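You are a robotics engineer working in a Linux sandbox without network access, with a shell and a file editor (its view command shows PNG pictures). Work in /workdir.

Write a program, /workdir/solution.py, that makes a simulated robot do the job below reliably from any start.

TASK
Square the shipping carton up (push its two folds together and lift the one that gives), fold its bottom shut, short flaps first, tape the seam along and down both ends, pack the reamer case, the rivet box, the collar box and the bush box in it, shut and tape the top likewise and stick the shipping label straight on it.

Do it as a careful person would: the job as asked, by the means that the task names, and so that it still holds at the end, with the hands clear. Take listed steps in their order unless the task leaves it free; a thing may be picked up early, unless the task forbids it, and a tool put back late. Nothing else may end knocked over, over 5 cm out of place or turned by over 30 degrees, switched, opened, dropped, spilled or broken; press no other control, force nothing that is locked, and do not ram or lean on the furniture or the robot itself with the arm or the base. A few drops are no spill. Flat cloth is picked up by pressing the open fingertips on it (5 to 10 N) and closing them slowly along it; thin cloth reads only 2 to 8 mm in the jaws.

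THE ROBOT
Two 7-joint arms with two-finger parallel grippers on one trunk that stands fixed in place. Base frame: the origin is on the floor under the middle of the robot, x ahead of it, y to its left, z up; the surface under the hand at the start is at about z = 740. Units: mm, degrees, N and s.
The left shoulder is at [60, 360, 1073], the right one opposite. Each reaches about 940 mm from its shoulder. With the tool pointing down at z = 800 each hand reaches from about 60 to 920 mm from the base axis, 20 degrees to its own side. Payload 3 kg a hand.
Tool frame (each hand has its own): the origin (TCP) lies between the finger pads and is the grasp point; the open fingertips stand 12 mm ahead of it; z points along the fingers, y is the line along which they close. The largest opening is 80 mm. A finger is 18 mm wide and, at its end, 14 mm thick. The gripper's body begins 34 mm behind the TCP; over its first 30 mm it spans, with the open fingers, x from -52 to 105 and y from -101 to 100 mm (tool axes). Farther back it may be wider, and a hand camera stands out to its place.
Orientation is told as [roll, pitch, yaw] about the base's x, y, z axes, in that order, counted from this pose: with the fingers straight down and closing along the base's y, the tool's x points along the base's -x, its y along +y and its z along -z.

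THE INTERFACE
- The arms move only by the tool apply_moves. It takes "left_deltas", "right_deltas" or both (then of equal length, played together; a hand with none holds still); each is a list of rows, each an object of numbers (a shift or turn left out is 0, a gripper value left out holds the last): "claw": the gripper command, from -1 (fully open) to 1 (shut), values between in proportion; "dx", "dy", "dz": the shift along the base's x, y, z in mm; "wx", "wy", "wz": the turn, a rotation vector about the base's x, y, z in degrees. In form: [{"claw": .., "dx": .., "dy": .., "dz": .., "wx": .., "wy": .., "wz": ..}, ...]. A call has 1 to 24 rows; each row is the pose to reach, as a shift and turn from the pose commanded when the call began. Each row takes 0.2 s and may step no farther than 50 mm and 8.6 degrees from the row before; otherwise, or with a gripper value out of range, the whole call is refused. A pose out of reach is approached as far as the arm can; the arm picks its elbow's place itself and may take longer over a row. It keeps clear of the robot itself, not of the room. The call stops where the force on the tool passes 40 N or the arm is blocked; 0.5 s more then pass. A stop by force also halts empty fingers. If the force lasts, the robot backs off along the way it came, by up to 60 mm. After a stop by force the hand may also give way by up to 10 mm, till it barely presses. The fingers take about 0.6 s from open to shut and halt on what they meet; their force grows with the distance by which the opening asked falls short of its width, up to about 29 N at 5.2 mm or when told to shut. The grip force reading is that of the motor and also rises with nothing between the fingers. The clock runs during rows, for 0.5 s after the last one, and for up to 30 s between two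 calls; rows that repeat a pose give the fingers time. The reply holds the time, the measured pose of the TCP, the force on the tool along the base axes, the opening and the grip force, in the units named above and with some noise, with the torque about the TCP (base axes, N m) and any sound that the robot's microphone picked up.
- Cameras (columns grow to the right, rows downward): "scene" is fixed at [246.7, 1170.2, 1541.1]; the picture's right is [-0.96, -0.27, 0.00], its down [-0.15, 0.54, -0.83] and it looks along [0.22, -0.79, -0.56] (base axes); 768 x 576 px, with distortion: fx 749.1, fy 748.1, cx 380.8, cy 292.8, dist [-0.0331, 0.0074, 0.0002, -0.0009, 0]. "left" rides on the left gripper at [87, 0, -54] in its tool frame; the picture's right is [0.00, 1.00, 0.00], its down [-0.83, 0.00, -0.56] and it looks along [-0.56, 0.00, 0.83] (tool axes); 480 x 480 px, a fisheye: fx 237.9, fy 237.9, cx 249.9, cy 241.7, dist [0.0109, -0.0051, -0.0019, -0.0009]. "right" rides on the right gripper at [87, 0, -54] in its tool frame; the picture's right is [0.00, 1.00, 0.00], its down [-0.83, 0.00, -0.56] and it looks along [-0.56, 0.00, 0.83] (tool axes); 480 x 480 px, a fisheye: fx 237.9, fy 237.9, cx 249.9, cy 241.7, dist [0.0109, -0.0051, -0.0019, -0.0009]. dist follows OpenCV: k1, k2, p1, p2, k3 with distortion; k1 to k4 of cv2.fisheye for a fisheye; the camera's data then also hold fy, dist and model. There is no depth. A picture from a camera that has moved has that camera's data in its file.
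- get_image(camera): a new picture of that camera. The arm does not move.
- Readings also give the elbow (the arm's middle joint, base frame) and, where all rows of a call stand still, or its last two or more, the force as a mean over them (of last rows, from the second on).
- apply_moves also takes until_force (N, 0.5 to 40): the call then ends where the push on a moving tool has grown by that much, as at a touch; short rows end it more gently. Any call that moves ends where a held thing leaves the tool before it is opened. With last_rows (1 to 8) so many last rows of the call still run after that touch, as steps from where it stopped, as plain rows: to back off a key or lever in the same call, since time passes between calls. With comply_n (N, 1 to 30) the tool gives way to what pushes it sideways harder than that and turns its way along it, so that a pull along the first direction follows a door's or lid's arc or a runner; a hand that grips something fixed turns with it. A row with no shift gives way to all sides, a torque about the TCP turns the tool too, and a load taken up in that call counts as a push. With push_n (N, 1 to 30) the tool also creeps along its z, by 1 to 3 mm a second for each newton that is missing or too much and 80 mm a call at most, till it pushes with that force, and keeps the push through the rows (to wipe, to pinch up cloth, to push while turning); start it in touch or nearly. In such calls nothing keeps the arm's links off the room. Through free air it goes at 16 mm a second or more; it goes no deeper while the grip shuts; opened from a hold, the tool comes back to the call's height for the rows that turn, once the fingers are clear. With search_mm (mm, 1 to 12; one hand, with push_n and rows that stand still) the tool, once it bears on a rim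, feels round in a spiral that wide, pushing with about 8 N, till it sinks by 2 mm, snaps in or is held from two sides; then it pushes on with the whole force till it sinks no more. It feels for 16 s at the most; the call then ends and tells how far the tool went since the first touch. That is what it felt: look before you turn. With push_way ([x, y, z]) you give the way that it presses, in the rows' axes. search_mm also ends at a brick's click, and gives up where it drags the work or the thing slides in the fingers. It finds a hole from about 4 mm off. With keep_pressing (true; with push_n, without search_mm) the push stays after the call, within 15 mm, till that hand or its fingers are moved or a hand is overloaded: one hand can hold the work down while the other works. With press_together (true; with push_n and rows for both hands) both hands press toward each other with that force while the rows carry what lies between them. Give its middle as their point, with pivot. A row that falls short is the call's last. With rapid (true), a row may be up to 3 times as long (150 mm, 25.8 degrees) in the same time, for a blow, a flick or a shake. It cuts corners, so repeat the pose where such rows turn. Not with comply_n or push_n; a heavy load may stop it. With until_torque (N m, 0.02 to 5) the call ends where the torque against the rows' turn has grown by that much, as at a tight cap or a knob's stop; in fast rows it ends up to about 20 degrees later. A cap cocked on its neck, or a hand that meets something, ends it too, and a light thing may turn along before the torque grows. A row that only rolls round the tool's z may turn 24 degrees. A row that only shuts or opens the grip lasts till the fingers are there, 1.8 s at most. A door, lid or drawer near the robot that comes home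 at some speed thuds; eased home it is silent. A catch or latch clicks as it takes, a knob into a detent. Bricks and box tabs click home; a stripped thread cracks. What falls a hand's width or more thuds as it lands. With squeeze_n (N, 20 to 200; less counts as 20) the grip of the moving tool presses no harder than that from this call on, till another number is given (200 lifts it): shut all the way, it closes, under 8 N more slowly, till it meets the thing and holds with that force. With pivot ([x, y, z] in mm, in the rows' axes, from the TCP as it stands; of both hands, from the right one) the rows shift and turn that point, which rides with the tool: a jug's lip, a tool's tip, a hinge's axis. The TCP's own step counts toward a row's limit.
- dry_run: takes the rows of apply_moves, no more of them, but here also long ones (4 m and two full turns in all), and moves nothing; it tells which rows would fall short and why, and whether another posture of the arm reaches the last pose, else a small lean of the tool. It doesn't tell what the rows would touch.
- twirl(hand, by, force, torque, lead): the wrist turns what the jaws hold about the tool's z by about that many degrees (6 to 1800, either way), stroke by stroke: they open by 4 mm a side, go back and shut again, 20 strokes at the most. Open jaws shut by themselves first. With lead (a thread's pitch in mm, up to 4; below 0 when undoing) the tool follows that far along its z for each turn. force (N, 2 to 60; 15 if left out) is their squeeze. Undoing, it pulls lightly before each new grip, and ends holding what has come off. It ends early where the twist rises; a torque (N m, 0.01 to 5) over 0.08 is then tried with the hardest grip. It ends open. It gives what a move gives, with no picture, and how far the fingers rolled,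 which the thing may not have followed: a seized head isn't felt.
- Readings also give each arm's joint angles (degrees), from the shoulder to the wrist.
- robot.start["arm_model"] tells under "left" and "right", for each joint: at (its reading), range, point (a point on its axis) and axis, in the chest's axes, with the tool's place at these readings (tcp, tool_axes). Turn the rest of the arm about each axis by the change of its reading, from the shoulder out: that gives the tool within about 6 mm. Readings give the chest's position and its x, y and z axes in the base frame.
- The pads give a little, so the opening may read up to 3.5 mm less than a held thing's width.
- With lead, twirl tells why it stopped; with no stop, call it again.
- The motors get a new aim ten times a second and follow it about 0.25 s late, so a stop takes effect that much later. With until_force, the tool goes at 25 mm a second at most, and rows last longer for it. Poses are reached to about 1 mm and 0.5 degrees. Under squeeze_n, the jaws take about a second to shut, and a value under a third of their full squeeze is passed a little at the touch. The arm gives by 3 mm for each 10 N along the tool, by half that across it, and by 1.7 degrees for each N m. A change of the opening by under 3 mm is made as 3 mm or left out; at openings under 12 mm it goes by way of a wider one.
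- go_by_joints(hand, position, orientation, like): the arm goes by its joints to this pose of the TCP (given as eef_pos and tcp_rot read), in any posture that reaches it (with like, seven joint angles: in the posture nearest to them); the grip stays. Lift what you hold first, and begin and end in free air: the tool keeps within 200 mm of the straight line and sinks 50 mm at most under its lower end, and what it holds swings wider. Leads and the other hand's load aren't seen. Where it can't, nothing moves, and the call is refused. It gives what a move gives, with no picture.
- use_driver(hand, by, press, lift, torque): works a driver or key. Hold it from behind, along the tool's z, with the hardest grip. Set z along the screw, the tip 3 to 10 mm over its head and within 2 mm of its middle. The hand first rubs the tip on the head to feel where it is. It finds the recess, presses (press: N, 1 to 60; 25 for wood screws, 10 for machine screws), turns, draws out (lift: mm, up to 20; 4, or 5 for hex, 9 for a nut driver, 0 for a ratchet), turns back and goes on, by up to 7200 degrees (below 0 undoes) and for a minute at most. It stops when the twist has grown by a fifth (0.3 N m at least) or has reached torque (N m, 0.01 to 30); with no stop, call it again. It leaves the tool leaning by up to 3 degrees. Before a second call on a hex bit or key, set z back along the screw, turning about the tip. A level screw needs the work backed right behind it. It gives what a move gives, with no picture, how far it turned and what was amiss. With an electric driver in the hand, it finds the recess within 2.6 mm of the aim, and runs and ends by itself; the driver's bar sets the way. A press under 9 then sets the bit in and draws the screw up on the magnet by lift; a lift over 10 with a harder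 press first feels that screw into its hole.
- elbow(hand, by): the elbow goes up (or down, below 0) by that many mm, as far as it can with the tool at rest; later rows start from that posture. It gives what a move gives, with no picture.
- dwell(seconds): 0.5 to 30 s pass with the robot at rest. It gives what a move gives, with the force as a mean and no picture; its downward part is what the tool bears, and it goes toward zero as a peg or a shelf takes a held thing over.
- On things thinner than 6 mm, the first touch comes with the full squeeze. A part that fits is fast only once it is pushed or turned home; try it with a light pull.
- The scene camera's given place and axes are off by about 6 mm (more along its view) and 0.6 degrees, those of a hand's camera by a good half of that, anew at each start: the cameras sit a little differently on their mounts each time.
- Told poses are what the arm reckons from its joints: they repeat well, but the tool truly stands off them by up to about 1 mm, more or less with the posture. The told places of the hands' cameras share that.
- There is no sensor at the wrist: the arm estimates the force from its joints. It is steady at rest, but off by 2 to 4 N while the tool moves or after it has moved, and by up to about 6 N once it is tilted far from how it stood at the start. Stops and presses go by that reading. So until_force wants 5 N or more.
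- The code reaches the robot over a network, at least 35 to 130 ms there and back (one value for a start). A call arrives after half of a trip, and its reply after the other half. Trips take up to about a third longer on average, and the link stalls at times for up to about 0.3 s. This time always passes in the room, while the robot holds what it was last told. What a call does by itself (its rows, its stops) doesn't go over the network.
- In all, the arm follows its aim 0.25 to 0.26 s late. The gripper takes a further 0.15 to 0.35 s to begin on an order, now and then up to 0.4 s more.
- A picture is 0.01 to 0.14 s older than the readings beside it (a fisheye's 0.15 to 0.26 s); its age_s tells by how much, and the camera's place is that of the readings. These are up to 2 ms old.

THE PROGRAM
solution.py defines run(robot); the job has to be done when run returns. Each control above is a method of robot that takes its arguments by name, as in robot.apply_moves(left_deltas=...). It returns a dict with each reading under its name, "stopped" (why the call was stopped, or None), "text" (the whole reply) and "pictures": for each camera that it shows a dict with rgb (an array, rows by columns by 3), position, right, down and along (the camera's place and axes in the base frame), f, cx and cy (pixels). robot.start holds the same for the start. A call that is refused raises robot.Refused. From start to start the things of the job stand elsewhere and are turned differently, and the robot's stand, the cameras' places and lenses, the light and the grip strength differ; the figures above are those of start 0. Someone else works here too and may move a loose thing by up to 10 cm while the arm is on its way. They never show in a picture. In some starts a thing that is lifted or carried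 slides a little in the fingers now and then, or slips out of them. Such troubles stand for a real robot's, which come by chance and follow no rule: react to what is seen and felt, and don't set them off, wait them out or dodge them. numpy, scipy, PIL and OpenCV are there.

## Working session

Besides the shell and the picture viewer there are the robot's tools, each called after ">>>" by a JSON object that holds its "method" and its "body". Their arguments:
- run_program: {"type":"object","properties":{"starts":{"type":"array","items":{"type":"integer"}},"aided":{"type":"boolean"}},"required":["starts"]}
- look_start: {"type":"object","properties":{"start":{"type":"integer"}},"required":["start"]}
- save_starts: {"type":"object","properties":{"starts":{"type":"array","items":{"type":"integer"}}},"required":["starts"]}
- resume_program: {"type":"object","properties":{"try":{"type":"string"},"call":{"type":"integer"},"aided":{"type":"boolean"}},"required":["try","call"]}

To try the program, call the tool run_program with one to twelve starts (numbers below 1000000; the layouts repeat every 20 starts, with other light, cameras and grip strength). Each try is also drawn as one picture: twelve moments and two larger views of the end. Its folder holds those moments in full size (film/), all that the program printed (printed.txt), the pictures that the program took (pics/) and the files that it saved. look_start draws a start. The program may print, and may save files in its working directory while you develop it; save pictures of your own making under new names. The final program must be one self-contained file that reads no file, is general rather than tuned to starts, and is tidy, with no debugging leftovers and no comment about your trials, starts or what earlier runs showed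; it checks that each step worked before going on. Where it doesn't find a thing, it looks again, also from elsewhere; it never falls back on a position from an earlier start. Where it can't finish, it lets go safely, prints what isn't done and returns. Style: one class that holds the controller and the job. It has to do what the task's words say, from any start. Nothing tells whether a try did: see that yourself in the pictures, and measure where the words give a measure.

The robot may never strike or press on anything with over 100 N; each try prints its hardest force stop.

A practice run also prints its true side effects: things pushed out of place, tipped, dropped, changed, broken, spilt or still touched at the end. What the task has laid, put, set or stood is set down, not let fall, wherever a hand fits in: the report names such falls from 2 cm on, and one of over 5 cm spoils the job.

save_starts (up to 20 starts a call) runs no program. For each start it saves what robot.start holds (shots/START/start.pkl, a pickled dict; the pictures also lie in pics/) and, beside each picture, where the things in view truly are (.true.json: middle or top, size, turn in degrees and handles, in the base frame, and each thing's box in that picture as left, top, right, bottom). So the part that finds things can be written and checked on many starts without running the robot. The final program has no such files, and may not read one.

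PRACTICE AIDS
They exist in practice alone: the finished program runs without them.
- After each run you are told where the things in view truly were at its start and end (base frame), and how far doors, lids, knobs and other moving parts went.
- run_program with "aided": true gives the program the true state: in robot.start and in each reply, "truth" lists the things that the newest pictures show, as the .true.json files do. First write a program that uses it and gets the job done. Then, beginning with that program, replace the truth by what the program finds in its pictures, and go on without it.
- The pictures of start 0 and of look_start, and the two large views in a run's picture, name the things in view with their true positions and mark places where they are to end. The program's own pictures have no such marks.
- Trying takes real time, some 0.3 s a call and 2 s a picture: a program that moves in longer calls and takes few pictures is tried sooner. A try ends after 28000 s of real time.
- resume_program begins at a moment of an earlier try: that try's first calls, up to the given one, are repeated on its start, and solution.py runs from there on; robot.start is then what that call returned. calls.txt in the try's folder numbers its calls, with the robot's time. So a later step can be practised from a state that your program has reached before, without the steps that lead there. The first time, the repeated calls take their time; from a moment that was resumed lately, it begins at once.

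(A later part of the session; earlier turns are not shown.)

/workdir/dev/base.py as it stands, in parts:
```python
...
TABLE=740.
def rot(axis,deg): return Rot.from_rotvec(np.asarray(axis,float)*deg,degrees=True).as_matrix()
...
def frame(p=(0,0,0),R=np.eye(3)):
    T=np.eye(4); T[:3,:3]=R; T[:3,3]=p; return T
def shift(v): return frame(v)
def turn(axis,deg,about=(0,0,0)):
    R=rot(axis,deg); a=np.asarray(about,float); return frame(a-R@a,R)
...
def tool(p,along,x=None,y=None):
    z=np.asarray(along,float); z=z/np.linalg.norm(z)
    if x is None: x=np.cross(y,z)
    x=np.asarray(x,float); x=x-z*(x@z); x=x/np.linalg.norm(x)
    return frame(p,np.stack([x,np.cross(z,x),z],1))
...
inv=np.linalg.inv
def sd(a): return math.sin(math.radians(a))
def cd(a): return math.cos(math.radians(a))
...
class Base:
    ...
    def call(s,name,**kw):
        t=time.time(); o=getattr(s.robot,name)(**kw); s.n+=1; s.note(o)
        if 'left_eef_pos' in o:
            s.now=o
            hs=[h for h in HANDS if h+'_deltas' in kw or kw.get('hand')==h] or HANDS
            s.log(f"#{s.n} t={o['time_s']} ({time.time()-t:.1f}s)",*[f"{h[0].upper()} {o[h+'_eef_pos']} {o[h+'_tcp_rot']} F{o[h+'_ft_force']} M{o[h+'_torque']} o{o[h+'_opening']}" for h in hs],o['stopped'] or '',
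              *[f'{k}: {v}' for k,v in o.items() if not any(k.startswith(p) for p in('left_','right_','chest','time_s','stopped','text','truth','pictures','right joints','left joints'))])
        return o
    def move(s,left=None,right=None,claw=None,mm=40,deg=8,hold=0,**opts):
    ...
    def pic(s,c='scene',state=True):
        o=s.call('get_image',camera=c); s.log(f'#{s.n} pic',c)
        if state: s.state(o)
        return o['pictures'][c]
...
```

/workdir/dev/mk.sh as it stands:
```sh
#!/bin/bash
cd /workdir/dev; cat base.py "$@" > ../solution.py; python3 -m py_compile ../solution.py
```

View /tmp/a.png

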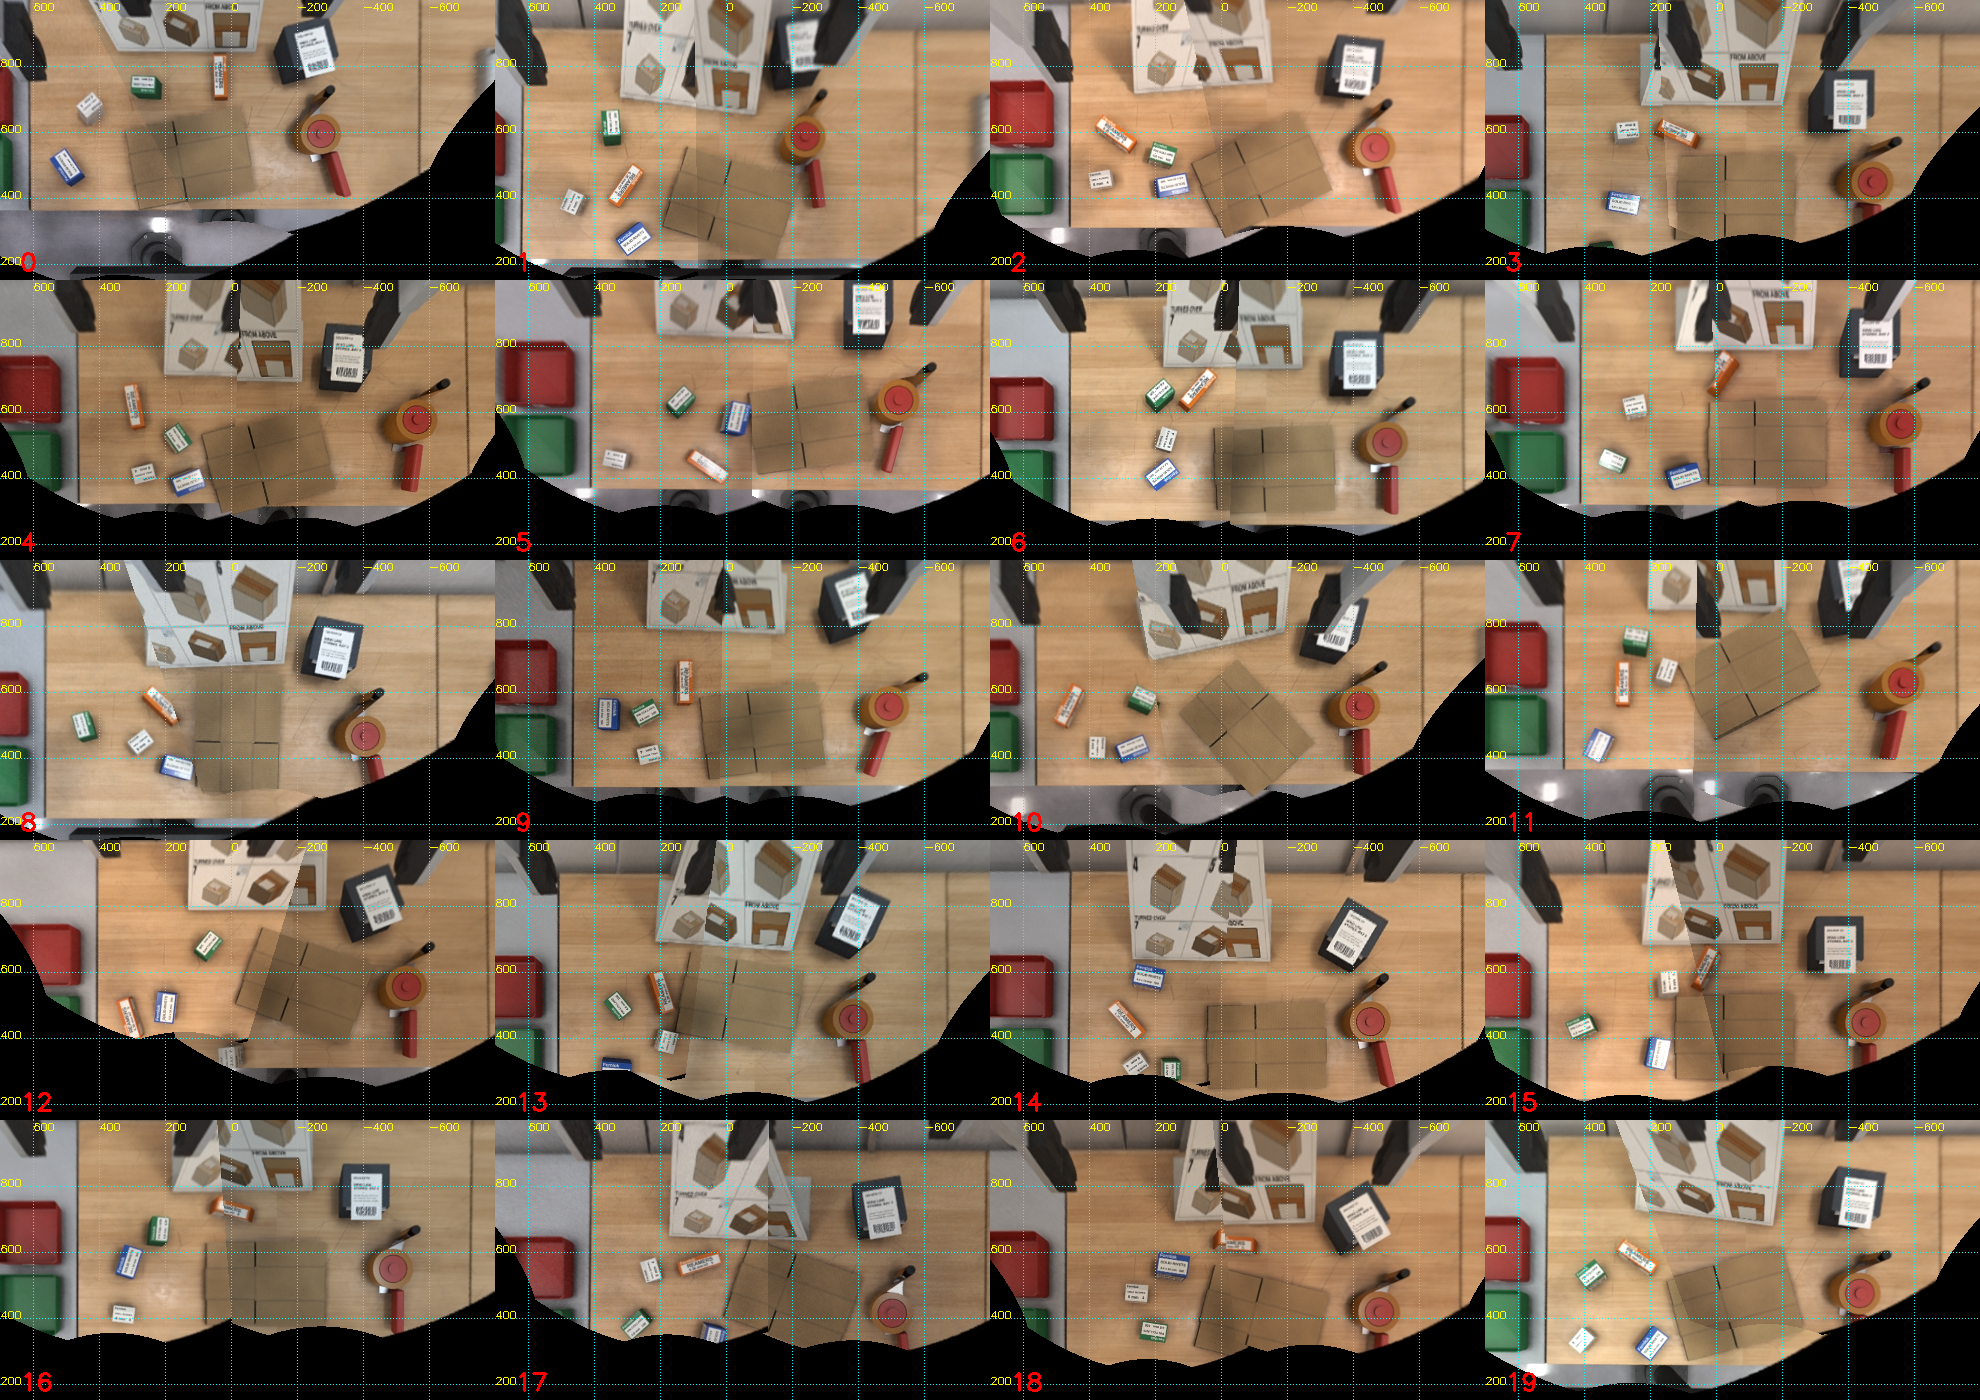

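```bash
cd /workdir; cat > dev/k.py <<'EOF'
def poke(p,n,up,alpha):
    """tool whose fingertips' edge touches p on a wall with outward normal n; the wrist leans toward up; camera away from the wall"""
    n=np.asarray(n,float); up=np.asarray(up,float)
    z=-(n*cd(alpha)+up*sd(alpha)); x=n*sd(alpha)-up*cd(alpha)
    return tool(np.asarray(p,float)-12*z+9*x,z,x=x)
class Job(Base):
    def square(s,F,over=104):
        L=lambda x,z: F@tool([x,0,z],-Z,x=-X)
        R=lambda x,z: F@tool([x,0,z],-Z,x=X)
        s.move(left=[L(-125,150),L(-125,30)],right=[R(275,150),R(275,30)],claw=-.5)
        s.move(left=L(-125,14),right=R(275,14),mm=8)
        s.move(left=L(-114,14),right=R(264,14),mm=4)
        def pair(th,d,tl,dep,tr,sh):
            B=np.array([105-sh,0,3.]); C=B+[150,0,5*max(0,1-th/30)]; u=np.array([-cd(th),0,sd(th)]); A=B+210*u
            n=(C-A)/np.linalg.norm(C-A); nf=np.array([-sd(th),0,-cd(th)]); P=A+3*nf+d*n
            if th<=90-tl: l=shift(P)@turn(Y,-tl)@tool([-9,0,12-dep],-Z,x=-X)
            else: l=shift(P-dep*u)@turn(Y,-tl)@tool([-9,0,12],-Z,x=-X)
            r=shift(C-d*n-3*nf*[1,0,0]+[0,0,0])@turn(Y,tr)@tool([9,0,6+5*min(1,th/30)],-Z,x=X)
            return F@l,F@r
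        def go(ps,**k):
            l,r=zip(*[pair(*p) for p in ps]); s.move(left=l,right=r,**k)
        go([(0,11,0,-2,0,0)],mm=2,hold=2)
        go([(3,11,0,-2,0,0),(6,11,0,-2,0,0),(12,6,0,-2,0,0),(20,3,0,-2,0,0)],mm=3); s.pic('right')
        go([(26,2,25,2,0,10),(32,1,45,8,0,20),(45,0,45,25,0,45)],mm=8,deg=5,hold=2); s.pic('right'); s.pic('scene')
        go([(55,0,45,25,8,65),(65,0,45,25,18,85),(75,0,45,25,27,105)],mm=12,hold=2); s.pic('right')
        def back(th,h,off):
            u=np.array([-cd(th),0,sd(th)]); n=np.array([sd(th),0,cd(th)])
            return F@poke(np.array([150,0,3])+h*u+(3+off)*n,n,u,45)
        s.move(right=[F@shift([15,0,30])@inv(F)@s.aim['right'],back(75,90,15),back(75,90,0)],mm=20); s.pic('right')
        ths=list(np.linspace(75,over,5))[1:]
        s.move(left=[pair(t,0,45,25,0,105)[0] for t in ths],right=[back(t,90,0) for t in ths],mm=10,hold=2); s.pic('right')
        s.move(left=F@shift([-90,0,0])@inv(F)@s.aim['left'],right=F@shift([30,0,0])@inv(F)@s.aim['right'],mm=10,hold=2); s.pic('right')
        s.call('dwell',seconds=5); s.pic('right'); s.pic('scene')
    def flip(s,K,half,size,hp,yp,sign,r0,to=None):
        """K: centre frame with x across the pinch, z up; size: (y,z) half extents; turn by sign*90 about x"""
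        def hands(T,off):
            up=np.array([0,sd(r0),cd(r0)])
            return [T@poke([e*(half+off),yp,hp],[e,0,0],up,45) for e in(-1,1)]
        l,r=hands(K,25); s.move(left=l,right=r,claw=-.25)
        l,r=hands(K,0); s.move(left=l,right=r,mm=10)
        l,r=hands(K,-4); s.move(left=l,right=r,mm=2,hold=2)
        path=[]
        for a in range(0,91,6):
            hz=size[1]*cd(a)+size[0]*sd(a)
            path.append(shift([0,0,hz+10-size[1]])@K@turn(X,sign*a))
        path.append(shift([0,0,-9.5])@path[-1])
        l,r=zip(*[hands(T,-4) for T in path]); s.move(left=l,right=r,mm=10,hold=2); s.pic('scene')
        l,r=hands(path[-1],25); s.move(left=l,right=r,mm=6,hold=1); s.pic('scene'); s.pic('left')
EOF
cat > dev/e1.py <<'EOF'
def run(robot):
    s=Job(robot); c=s.T['shipping carton']
    F=frame([*c['centre'][:2],TABLE],rot(Z,c['yaw']))
    s.square(F)
EOF
dev/mk.sh k.py e1.py
```

```text
(no output)
```

>>> {"method": "run_program", "body": {"starts": [16], "aided": true}}

```text
start 16: the program ran to its end; ended at 34 s after 21 calls; force stops 2, the hardest at 42 N; side effects: none; picture: runs/010_start16/film.png
truly, at the start (base frame, mm): shipping carton middle [502.0, -30.0, 742.0], turned -90.0 degrees; reamer case middle [722.0, -3.0, 752.0], turned -104.0 degrees; shipping carton inside top [457.0, -30.0, 818.0], turned -90.0 degrees; rivet box middle [564.0, 312.0, 758.0], turned -18.0 degrees; collar box middle [654.0, 226.0, 758.0], turned -5.0 degrees; bush box middle [416.0, 327.0, 757.0], turned -97.0 degrees; shipping label middle [727.0, -385.0, 815.0], turned -90.0 degrees; shipping carton back top flap middle [591.0, -180.0, 751.0], turned to 0.0 degrees (shut 90.0, open 0.0); label feeder middle [753.0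, -385.0, 777.0], turned -90.0 degrees; shipping carton back wall middle [502.0, -180.0, 751.0], turned to 178.0 degrees (shut 90.0, open 0.0); red tray middle [647.0, 600.0, 757.0], turned -90.0 degrees; red tape gun middle [511.0, -475.0, 769.0], turned 0.0 degrees; green tray middle [442.0, 603.0, 757.0], turned -90.0 degrees; shipping carton back bottom flap middle [413.0, -180.0, 751.0], turned to 0.0 degrees (shut 90.0, open 0.0); shipping carton front top flap middle [591.0, -30.0, 742.0], turned to 0.0 degrees (shut 90.0, open 0.0); leaflet middle [881.0, -35.0, 873.0], turned -90.0 degrees
truly, at the end (base frame, mm): shipping carton middle [505.0, -8.0, 742.0], turned -90.0 degrees; reamer case middle [722.0, -3.0, 752.0], turned -104.0 degrees; shipping carton inside top [460.0, -8.0, 818.0], turned -90.0 degrees; rivet box middle [564.0, 312.0, 758.0], turned -18.0 degrees; collar box middle [654.0, 226.0, 758.0], turned -5.0 degrees; bush box middle [416.0, 327.0, 757.0], turned -97.0 degrees; shipping label middle [727.0, -385.0, 815.0], turned -90.0 degrees; shipping carton right wall middle [506.0, -150.0, 809.0], turned to 61.2 degrees (shut 90.0, open 0.0); shipping carton right bottom flap middle [421.0, -151.0, 808.0], turned to 0.4 degrees (shut 90.0, open 0.0); shipping carton right top flap middle [591.0, -150.0, 808.0], turned to 0.1 degrees (shut 90.0, open 0.0); shipping carton left wall middle [504.0, 63.0, 810.0], turned to 61.2 degrees (shut 90.0, open 0.0); shipping carton left bottom flap middle [419.0, 62.0, 810.0], turned to 0.0 degrees (shut 90.0, open 0.0); shipping carton left top flap middle [589.0, 63.0, 810.0], turned to 0.0 degrees (shut 90.0, open 0.0); shipping carton back wall middle [505.0, -80.0, 877.0], turned to 118.8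 degrees (shut 90.0, open 0.0); shipping carton back bottom flap middle [416.0, -80.0, 877.0], turned to 0.1 degrees (shut 90.0, open 0.0); shipping carton back top flap middle [594.0, -79.0, 877.0], turned to 0.1 degrees (shut 90.0, open 0.0)
truly, parts that move: shipping carton back top flap turns from 90 (shut) to 0 (open) degrees: 0 at the start, 0 to 0.1 on the way, 0.1 at the end; shipping carton back wall turns from 90 (shut) to 0 (open) degrees: 178 at the start, 59.9 to 178 on the way, 118.8 at the end; shipping carton back bottom flap turns from 90 (shut) to 0 (open) degrees: 0 at the start, 0 to 0.1 on the way, 0.1 at the end; shipping carton front top flap turns from 90 (shut) to 0 (open) degrees: 0 at the start, 0 to 0.1 on the way, 0.1 at the end; shipping carton left wall turns from 90 (shut) to 0 (open) degrees: 2 at the start, 2 to 120.1 on the way, 61.2 at the end; shipping carton left bottom flap turns from 90 (shut) to 0 (open) degrees: 0 at the start, 0 to 0 on the way, 0 at the end; shipping carton left top flap turns from 90 (shut) to 0 (open) degrees: 0 at the start, 0 to 0 on the way, 0 at the end; shipping carton front bottom flap turns from 90 (shut) to 0 (open) degrees: 0 at the start, 0 to 0 on the way, -0 at the end
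```

```bash
cd /workdir; cat $(ls -d runs/* | tail -1)/log.txt | tail -n +4 | grep -v pic
```

```text
#4 t=8.2 (3.2s) L [502.7, 83.6, 754.4] [-0.2, 1.0, -90.1] F[-0.5, 23.2, 5.6] M[0.35, 0.05, -0.44] o60.0 R [502.1, -293.1, 754.0] [0.0, 0.6, 89.7] F[-0.9, -26.5, 0.9] M[-0.04, -0.12, 0.27] o60.0 
#5 t=13.6 (6.8s) L [502.0, 74.2, 819.2] [-0.3, 0.5, -90.0] F[1.2, 7.1, 0.6] M[0.15, -0.01, -0.32] o60.0 R [501.5, -294.4, 753.5] [0.1, 0.3, 89.8] F[0.3, -7.8, -2.9] M[0.05, 0.09, 0.04] o60.0 
#6 t=14.6 (1.3s) L [502.3, 72.4, 824.7] [-0.3, 0.4, -90.0] F[1.2, 6.7, 0.5] M[0.01, 0.07, -0.33] o60.0 R [501.7, -294.8, 753.6] [0.1, 0.3, 89.8] F[0.0, -6.3, -2.9] M[0.0, 0.11, -0.02] o60.0 
     Bb=0.0 Bt=0.0 Bw=160.2 carton [502.0, -35.0, 778.0] yaw -90.0 tilt 19 lbf=0.0 ltf=0.0 lw=19.8 rbf=-0.0 rtf=0.1 rw=19.8
#8 t=18.3 (3.2s) L [506.2, 70.2, 880.6] [0.1, -45.0, -90.7] F[-0.9, 29.4, 23.4] M[-0.1, 0.06, -0.88] o60.0 R [501.6, -265.5, 752.9] [0.3, 0.7, 89.1] F[-0.6, -38.1, -1.0] M[0.0, -0.14, 0.11] o60.0 
     Bb=0.0 Bt=0.0 Bw=138.2 carton [505.0, -24.0, 810.0] yaw -91.0 tilt 40 lbf=0.0 ltf=0.0 lw=41.8 rbf=0.1 rtf=0.1 rw=41.8
     Bb=0.0 Bt=0.0 Bw=138.2 carton [505.0, -24.0, 810.0] yaw -91.0 tilt 40 lbf=0.0 ltf=0.0 lw=41.8 rbf=0.1 rtf=0.1 rw=41.8
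#11 t=19.5 (1.1s) L [507.0, 69.2, 885.6] [0.1, -45.0, -90.7] F[-0.5, 3.4, 2.5] M[0.04, -0.17, -0.13] o60.0 R [501.5, -264.6, 752.6] [0.2, -1.5, 88.9] F[0.9, -2.4, -2.0] M[-0.11, 0.3, 0.04] o60.2 stopped in row 2 (right hand): the force on the tool passed its limit at 42 N (the readings are from after the stop); the commanded pose is now the measured one stops so far: 1, the hardest at 42 N
     Bb=0.0 Bt=0.0 Bw=137.5 carton [506.0, -23.0, 812.0] yaw -91.0 tilt 41 lbf=0.0 ltf=0.0 lw=42.5 rbf=0.4 rtf=0.1 rw=42.5
#13 t=22.0 (2.2s) R [503.0, -173.4, 838.6] [-0.2, -30.3, 90.1] F[-0.7, -3.3, 2.1] M[0.12, -0.26, -0.14] o60.0  stops so far: 1, the hardest at 42 N
     Bw=77.8 carton [506.0, -22.0, 812.0] yaw -90.0 tilt 42 fbf=0.0 ftf=0.1 lbf=0.0 ltf=0.0 lw=102.2 rbf=0.4 rtf=0.1 rw=102.2
#15 t=25.5 (2.8s) L [505.9, -18.9, 944.0] [0.6, -45.8, -90.2] F[3.0, 3.4, 9.0] M[0.02, -0.13, -0.21] o60.0 R [503.5, -202.8, 832.9] [-0.7, -47.9, 90.6] F[1.0, -3.0, -2.1] M[0.26, 0.03, 0.31] o60.2 stopped in row 14 (left hand): the force on the tool passed its limit at 42 N (the readings are from after the stop); the commanded pose is now the measured one stops so far: 2, the hardest at 42 N
     Bw=59.9 carton [506.0, -65.0, 840.0] yaw -89.0 tilt 71 fbf=-0.0 ftf=0.1 lbf=0.0 ltf=0.0 lw=120.1 rbf=0.4 rtf=0.1 rw=120.1
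#17 t=28.4 (2.0s) L [504.3, 71.2, 940.9] [0.4, -45.6, -90.2] F[-0.4, -0.2, 0.8] M[0.07, -0.24, -0.22] o60.0 R [503.1, -230.4, 833.8] [-0.8, -47.9, 90.8] F[-0.7, 1.8, -0.5] M[0.06, 0.27, -0.21] o60.0  heard: thud stops so far: 2, the hardest at 42 N
     Bb=0.1 Bt=0.1 Bw=118.8 carton [505.0, -8.0, 742.0] yaw -90.0 tilt 0 lbf=0.0 ltf=0.0 lw=61.2 rbf=0.4 rtf=0.1 rw=61.2
#19 t=34.1 (2.4s) L [504.3, 71.2, 940.9] [0.4, -45.6, -90.2] F[-0.2, -0.4, 0.8] M[0.09, -0.22, -0.23] o60.0 R [503.1, -230.4, 833.9] [-0.8, -47.9, 90.8] F[-0.7, 1.9, -0.5] M[0.05, 0.27, -0.21] o60.0  stops so far: 2, the hardest at 42 N
     Bb=0.1 Bt=0.1 Bw=118.8 carton [505.0, -8.0, 742.0] yaw -90.0 tilt 0 lbf=0.0 ltf=0.0 lw=61.2 rbf=0.4 rtf=0.1 rw=61.2
     Bb=0.1 Bt=0.1 Bw=118.8 carton [505.0, -8.0, 742.0] yaw -90.0 tilt 0 lbf=0.0 ltf=0.0 lw=61.2 rbf=0.4 rtf=0.1 rw=61.2
```

```bash
cd /workdir; ls; ls dev runs; cat dev/base.py; cat dev/k.py; cat dev/mk.sh; cat dev/cam.py; cat dev/mont.py
```

```text
__pycache__
dev
pics
runs
shots
solution.py
start0
dev:
base.py
cam.py
e1.py
e2.py
k.py
mk.sh
mont.py

runs:
002_start16
003_start16
004_start16
005_start16
006_start16
007_start16
008_start16
009_start16
010_start16
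import math, time, os, pickle
import numpy as np, cv2
from scipy.spatial.transform import Rotation as Rot
np.set_printoptions(precision=1,suppress=True,linewidth=200)
DOWN=np.diag([-1.,1,-1])
X,Y,Z=np.eye(3)
TABLE=740.
def rot(axis,deg): return Rot.from_rotvec(np.asarray(axis,float)*deg,degrees=True).as_matrix()
def rpy(r,p,y): return Rot.from_euler('xyz',[r,p,y],degrees=True).as_matrix()@DOWN
def frame(p=(0,0,0),R=np.eye(3)):
    T=np.eye(4); T[:3,:3]=R; T[:3,3]=p; return T
def shift(v): return frame(v)
def turn(axis,deg,about=(0,0,0)):
    R=rot(axis,deg); a=np.asarray(about,float); return frame(a-R@a,R)
def at(T,p): return np.asarray(p,float)@T[:3,:3].T+T[:3,3]
def tool(p,along,x=None,y=None):
    z=np.asarray(along,float); z=z/np.linalg.norm(z)
    if x is None: x=np.cross(y,z)
    x=np.asarray(x,float); x=x-z*(x@z); x=x/np.linalg.norm(x)
    return frame(p,np.stack([x,np.cross(z,x),z],1))
def gap(A,B): return B[:3,3]-A[:3,3], Rot.from_matrix(B[:3,:3]@A[:3,:3].T).as_rotvec(degrees=True)
def blend(A,B,a):
    d,w=gap(A,B); return frame(A[:3,3]+a*d,rot(w,a)@A[:3,:3])
inv=np.linalg.inv
def sd(a): return math.sin(math.radians(a))
def cd(a): return math.cos(math.radians(a))
HANDS=('left','right')
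class Base:
    def __init__(s,robot):
        s.robot=robot; s.now=robot.start; s.aim={h:s.pose(h) for h in HANDS}; s.f=open('log.txt','a'); s.n=0; s.T={}
        s.note(robot.start)
    def log(s,*a): print(*a,file=s.f,flush=True)
    def note(s,o):
        for t in o.get('truth') or []: s.T[t['name'].replace('shipping carton ','')]=t
    def pose(s,h): return frame(s.now[h+'_eef_pos'],rpy(*s.now[h+'_tcp_rot']))
    def force(s,h): return np.array(s.now[h+'_ft_force'])
    def call(s,name,**kw):
        t=time.time(); o=getattr(s.robot,name)(**kw); s.n+=1; s.note(o)
        if 'left_eef_pos' in o:
            s.now=o
            hs=[h for h in HANDS if h+'_deltas' in kw or kw.get('hand')==h] or HANDS
            s.log(f"#{s.n} t={o['time_s']} ({time.time()-t:.1f}s)",*[f"{h[0].upper()} {o[h+'_eef_pos']} {o[h+'_tcp_rot']} F{o[h+'_ft_force']} M{o[h+'_torque']} o{o[h+'_opening']}" for h in hs],o['stopped'] or '',
              *[f'{k}: {v}' for k,v in o.items() if not any(k.startswith(p) for p in('left_','right_','chest','time_s','stopped','text','truth','pictures','right joints','left joints'))])
        return o
    def move(s,left=None,right=None,claw=None,mm=40,deg=8,hold=0,**opts):
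        paths={h:[p] if isinstance(p,np.ndarray) else list(p) for h,p in(('left',left),('right',right)) if p is not None}
        n=max(map(len,paths.values())); rows={h:[] for h in paths}; prev={h:s.aim[h] for h in paths}
        for i in range(n):
            goal={h:p[min(i,len(p)-1)] for h,p in paths.items()}
            k=max([1]+[math.ceil(max(np.linalg.norm(d)/mm,np.linalg.norm(w)/deg)-1e-6) for d,w in(gap(prev[h],goal[h]) for h in paths)])
            for h in paths: rows[h]+=[blend(prev[h],goal[h],(j+1)/k) for j in range(k)]
            prev=goal
        for h in paths: rows[h]+=[rows[h][-1]]*hold
        n=len(rows[h])
        for i in range(0,n,24):
            kw=dict(opts)
            for h in paths:
                out=[]
                for P in rows[h][i:i+24]:
                    d,w=gap(s.aim[h],P); r=dict(zip(('dx','dy','dz','wx','wy','wz'),map(float,(*d,*w))))
                    c=claw.get(h) if isinstance(claw,dict) else claw
                    if c is not None: r['claw']=float(c)
                    out.append(r)
                kw[h+'_deltas']=out
            o=s.call('apply_moves',**kw)
            for h in paths:
                s.aim[h]=rows[h][min(i+24,n)-1]
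                d,w=gap(s.aim[h],s.pose(h))
                if o['stopped'] or 'push_n' in opts or np.linalg.norm(d)>6+.6*np.linalg.norm(s.force(h)):
                    if not o['stopped'] and 'push_n' not in opts: s.log('   SHORT',h,d,w)
                    s.aim[h]=s.pose(h)
            if o['stopped']: return o['stopped']
    def grip(s,h,mm,hold=2,**kw): return s.move(**{h:s.aim[h]},claw=1-mm/40,hold=hold,**kw)
    def pic(s,c='scene',state=True):
        o=s.call('get_image',camera=c); s.log(f'#{s.n} pic',c)
        if state: s.state(o)
        return o['pictures'][c]
    def state(s,o):
        out=[]
        for t in o.get('truth') or []:
            n=t['name']
            if n=='shipping carton': out.insert(0,f"carton {t['centre']} yaw {t['yaw']} tilt {t['tilt']}")
            elif 'now' in t: out.append(''.join(w[0] for w in n.split()[2:]).replace('bbf','Bb').replace('btf','Bt').replace('bw','Bw')+f"={t['now']:.1f}")
            elif 'gun' in n: out.append(f"gun {t['centre']} {t['yaw']} {t['tilt']}")
        s.log('    ',' '.join(sorted(out)))
def poke(p,n,up,alpha):
    """tool whose fingertips' edge touches p on a wall with outward normal n; the wrist leans toward up; camera away from the wall"""
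    n=np.asarray(n,float); up=np.asarray(up,float)
    z=-(n*cd(alpha)+up*sd(alpha)); x=n*sd(alpha)-up*cd(alpha)
    return tool(np.asarray(p,float)-12*z+9*x,z,x=x)
class Job(Base):
    def square(s,F,over=104):
        L=lambda x,z: F@tool([x,0,z],-Z,x=-X)
        R=lambda x,z: F@tool([x,0,z],-Z,x=X)
        s.move(left=[L(-125,150),L(-125,30)],right=[R(275,150),R(275,30)],claw=-.5)
        s.move(left=L(-125,14),right=R(275,14),mm=8)
        s.move(left=L(-114,14),right=R(264,14),mm=4)
        def pair(th,d,tl,dep,tr,sh):
            B=np.array([105-sh,0,3.]); C=B+[150,0,5*max(0,1-th/30)]; u=np.array([-cd(th),0,sd(th)]); A=B+210*u
            n=(C-A)/np.linalg.norm(C-A); nf=np.array([-sd(th),0,-cd(th)]); P=A+3*nf+d*n
            if th<=90-tl: l=shift(P)@turn(Y,-tl)@tool([-9,0,12-dep],-Z,x=-X)
            else: l=shift(P-dep*u)@turn(Y,-tl)@tool([-9,0,12],-Z,x=-X)
            r=shift(C-d*n-3*nf*[1,0,0]+[0,0,0])@turn(Y,tr)@tool([9,0,6+5*min(1,th/30)],-Z,x=X)
            return F@l,F@r
        def go(ps,**k):
            l,r=zip(*[pair(*p) for p in ps]); s.move(left=l,right=r,**k)
        go([(0,11,0,-2,0,0)],mm=2,hold=2)
        go([(3,11,0,-2,0,0),(6,11,0,-2,0,0),(12,6,0,-2,0,0),(20,3,0,-2,0,0)],mm=3); s.pic('right')
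        go([(26,2,25,2,0,10),(32,1,45,8,0,20),(45,0,45,25,0,45)],mm=8,deg=5,hold=2); s.pic('right'); s.pic('scene')
        go([(55,0,45,25,8,65),(65,0,45,25,18,85),(75,0,45,25,27,105)],mm=12,hold=2); s.pic('right')
        def back(th,h,off):
            u=np.array([-cd(th),0,sd(th)]); n=np.array([sd(th),0,cd(th)])
            return F@poke(np.array([150,0,3])+h*u+(3+off)*n,n,u,45)
        s.move(right=[F@shift([15,0,30])@inv(F)@s.aim['right'],back(75,90,15),back(75,90,0)],mm=20); s.pic('right')
        ths=list(np.linspace(75,over,5))[1:]
        s.move(left=[pair(t,0,45,25,0,105)[0] for t in ths],right=[back(t,90,0) for t in ths],mm=10,hold=2); s.pic('right')
        s.move(left=F@shift([-90,0,0])@inv(F)@s.aim['left'],right=F@shift([30,0,0])@inv(F)@s.aim['right'],mm=10,hold=2); s.pic('right')
        s.call('dwell',seconds=5); s.pic('right'); s.pic('scene')
    def flip(s,K,half,size,hp,yp,sign,r0,to=None):
        """K: centre frame with x across the pinch, z up; size: (y,z) half extents; turn by sign*90 about x"""
        def hands(T,off):
            up=np.array([0,sd(r0),cd(r0)])
            return [T@poke([e*(half+off),yp,hp],[e,0,0],up,45) for e in(-1,1)]
        l,r=hands(K,25); s.move(left=l,right=r,claw=-.25)
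        l,r=hands(K,0); s.move(left=l,right=r,mm=10)
        l,r=hands(K,-4); s.move(left=l,right=r,mm=2,hold=2)
        path=[]
        for a in range(0,91,6):
            hz=size[1]*cd(a)+size[0]*sd(a)
            path.append(shift([0,0,hz+10-size[1]])@K@turn(X,sign*a))
        path.append(shift([0,0,-9.5])@path[-1])
        l,r=zip(*[hands(T,-4) for T in path]); s.move(left=l,right=r,mm=10,hold=2); s.pic('scene')
        l,r=hands(path[-1],25); s.move(left=l,right=r,mm=6,hold=1); s.pic('scene'); s.pic('left')
#!/bin/bash
cd /workdir/dev; cat base.py "$@" > ../solution.py; python3 -m py_compile ../solution.py
import numpy as np, json, cv2
from PIL import Image
def load(path):
    c=json.load(open(path.replace('.png','.json')))
    for k in ('position','right','down','along','dist'): c[k]=np.array(c[k],float)
    c['rgb']=np.array(Image.open(path).convert('RGB')); return c
def project(c,P):
    P=np.asarray(P,float)-c['position']
    x,y,z=P@c['right'],P@c['down'],P@c['along']; k=c['dist']
    if c['model']=='fisheye':
        r=np.hypot(x,y)+1e-9; t=np.arctan2(r,z); t2=t*t
        d=t*(1+t2*(k[0]+t2*(k[1]+t2*(k[2]+t2*k[3]))))/r
        u,v=x*d,y*d
    else:
        x,y=x/z,y/z; r2=x*x+y*y; g=1+r2*(k[0]+r2*(k[1]+r2*k[4]))
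        u=x*g+2*k[2]*x*y+k[3]*(r2+2*x*x); v=y*g+k[2]*(r2+2*y*y)+2*k[3]*x*y
    return np.stack([c['f']*u+c['cx'],c['fy']*v+c['cy']],-1)
def ray(c,uv):
    uv=np.asarray(uv,float).reshape(-1,1,2); K=np.array([[c['f'],0,c['cx']],[0,c['fy'],c['cy']],[0,0,1]])
    n=(cv2.fisheye.undistortPoints(uv,K,c['dist']) if c['model']=='fisheye' else cv2.undistortPoints(uv,K,c['dist'])).reshape(-1,2)
    d=n[:,:1]*c['right']+n[:,1:]*c['down']+c['along']
    return d/np.linalg.norm(d,axis=1,keepdims=True)
def plane(c,o,ex,ey,w,h,s):
    """picture of the plane through o; columns along ex, rows along ey; s px per mm"""
    a=(np.arange(int(w*s))+.5)/s-w/2; b=(np.arange(int(h*s))+.5)/s-h/2
    P=np.array(o,float)+a[None,:,None]*np.array(ex,float)+b[:,None,None]*np.array(ey,float)
    m=project(c,P).astype(np.float32)
    return cv2.remap(c['rgb'],m[...,0],m[...,1],cv2.INTER_CUBIC)
def grid(im,o2,w,h,s,sx=1,sy=1,step=10):
    im=im.copy()
    for v in range(int(np.ceil((o2[0]-w/2)/step))*step,int(o2[0]+w/2),step):
        x=int(round((sx*(v-o2[0])+w/2)*s)); im[:,x:x+1]=(im[:,x:x+1]*.6+np.array([0,255,255])*.4); 
        if v%(2*step)==0: cv2.putText(im,str(v),(x-14,12),0,.4,(255,255,0))
    for v in range(int(np.ceil((o2[1]-h/2)/step))*step,int(o2[1]+h/2),step):
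        y=int(round((sy*(v-o2[1])+h/2)*s)); im[y:y+1]=(im[y:y+1]*.6+np.array([0,255,255])*.4)
        if v%(2*step)==0: cv2.putText(im,str(v),(0,y+4),0,.4,(255,255,0))
    return im
import sys
from PIL import Image, ImageDraw
# usage: mont.py out cols size files...
out,cols,size=sys.argv[1],int(sys.argv[2]),int(sys.argv[3]); fs=sys.argv[4:]
ims=[]
for f in fs:
    im=Image.open(f).convert('RGB'); k=size/im.width
    im=im.resize((size,int(im.height*k)),Image.LANCZOS)
    ImageDraw.Draw(im).text((4,4),f.split('/')[-1],fill=(255,255,0))
    ims.append(im)
h=max(i.height for i in ims)
W=Image.new('RGB',(cols*size,h*((len(ims)+cols-1)//cols)))
for i,im in enumerate(ims): W.paste(im,((i%cols)*size,(i//cols)*h))
W.save(out)
```

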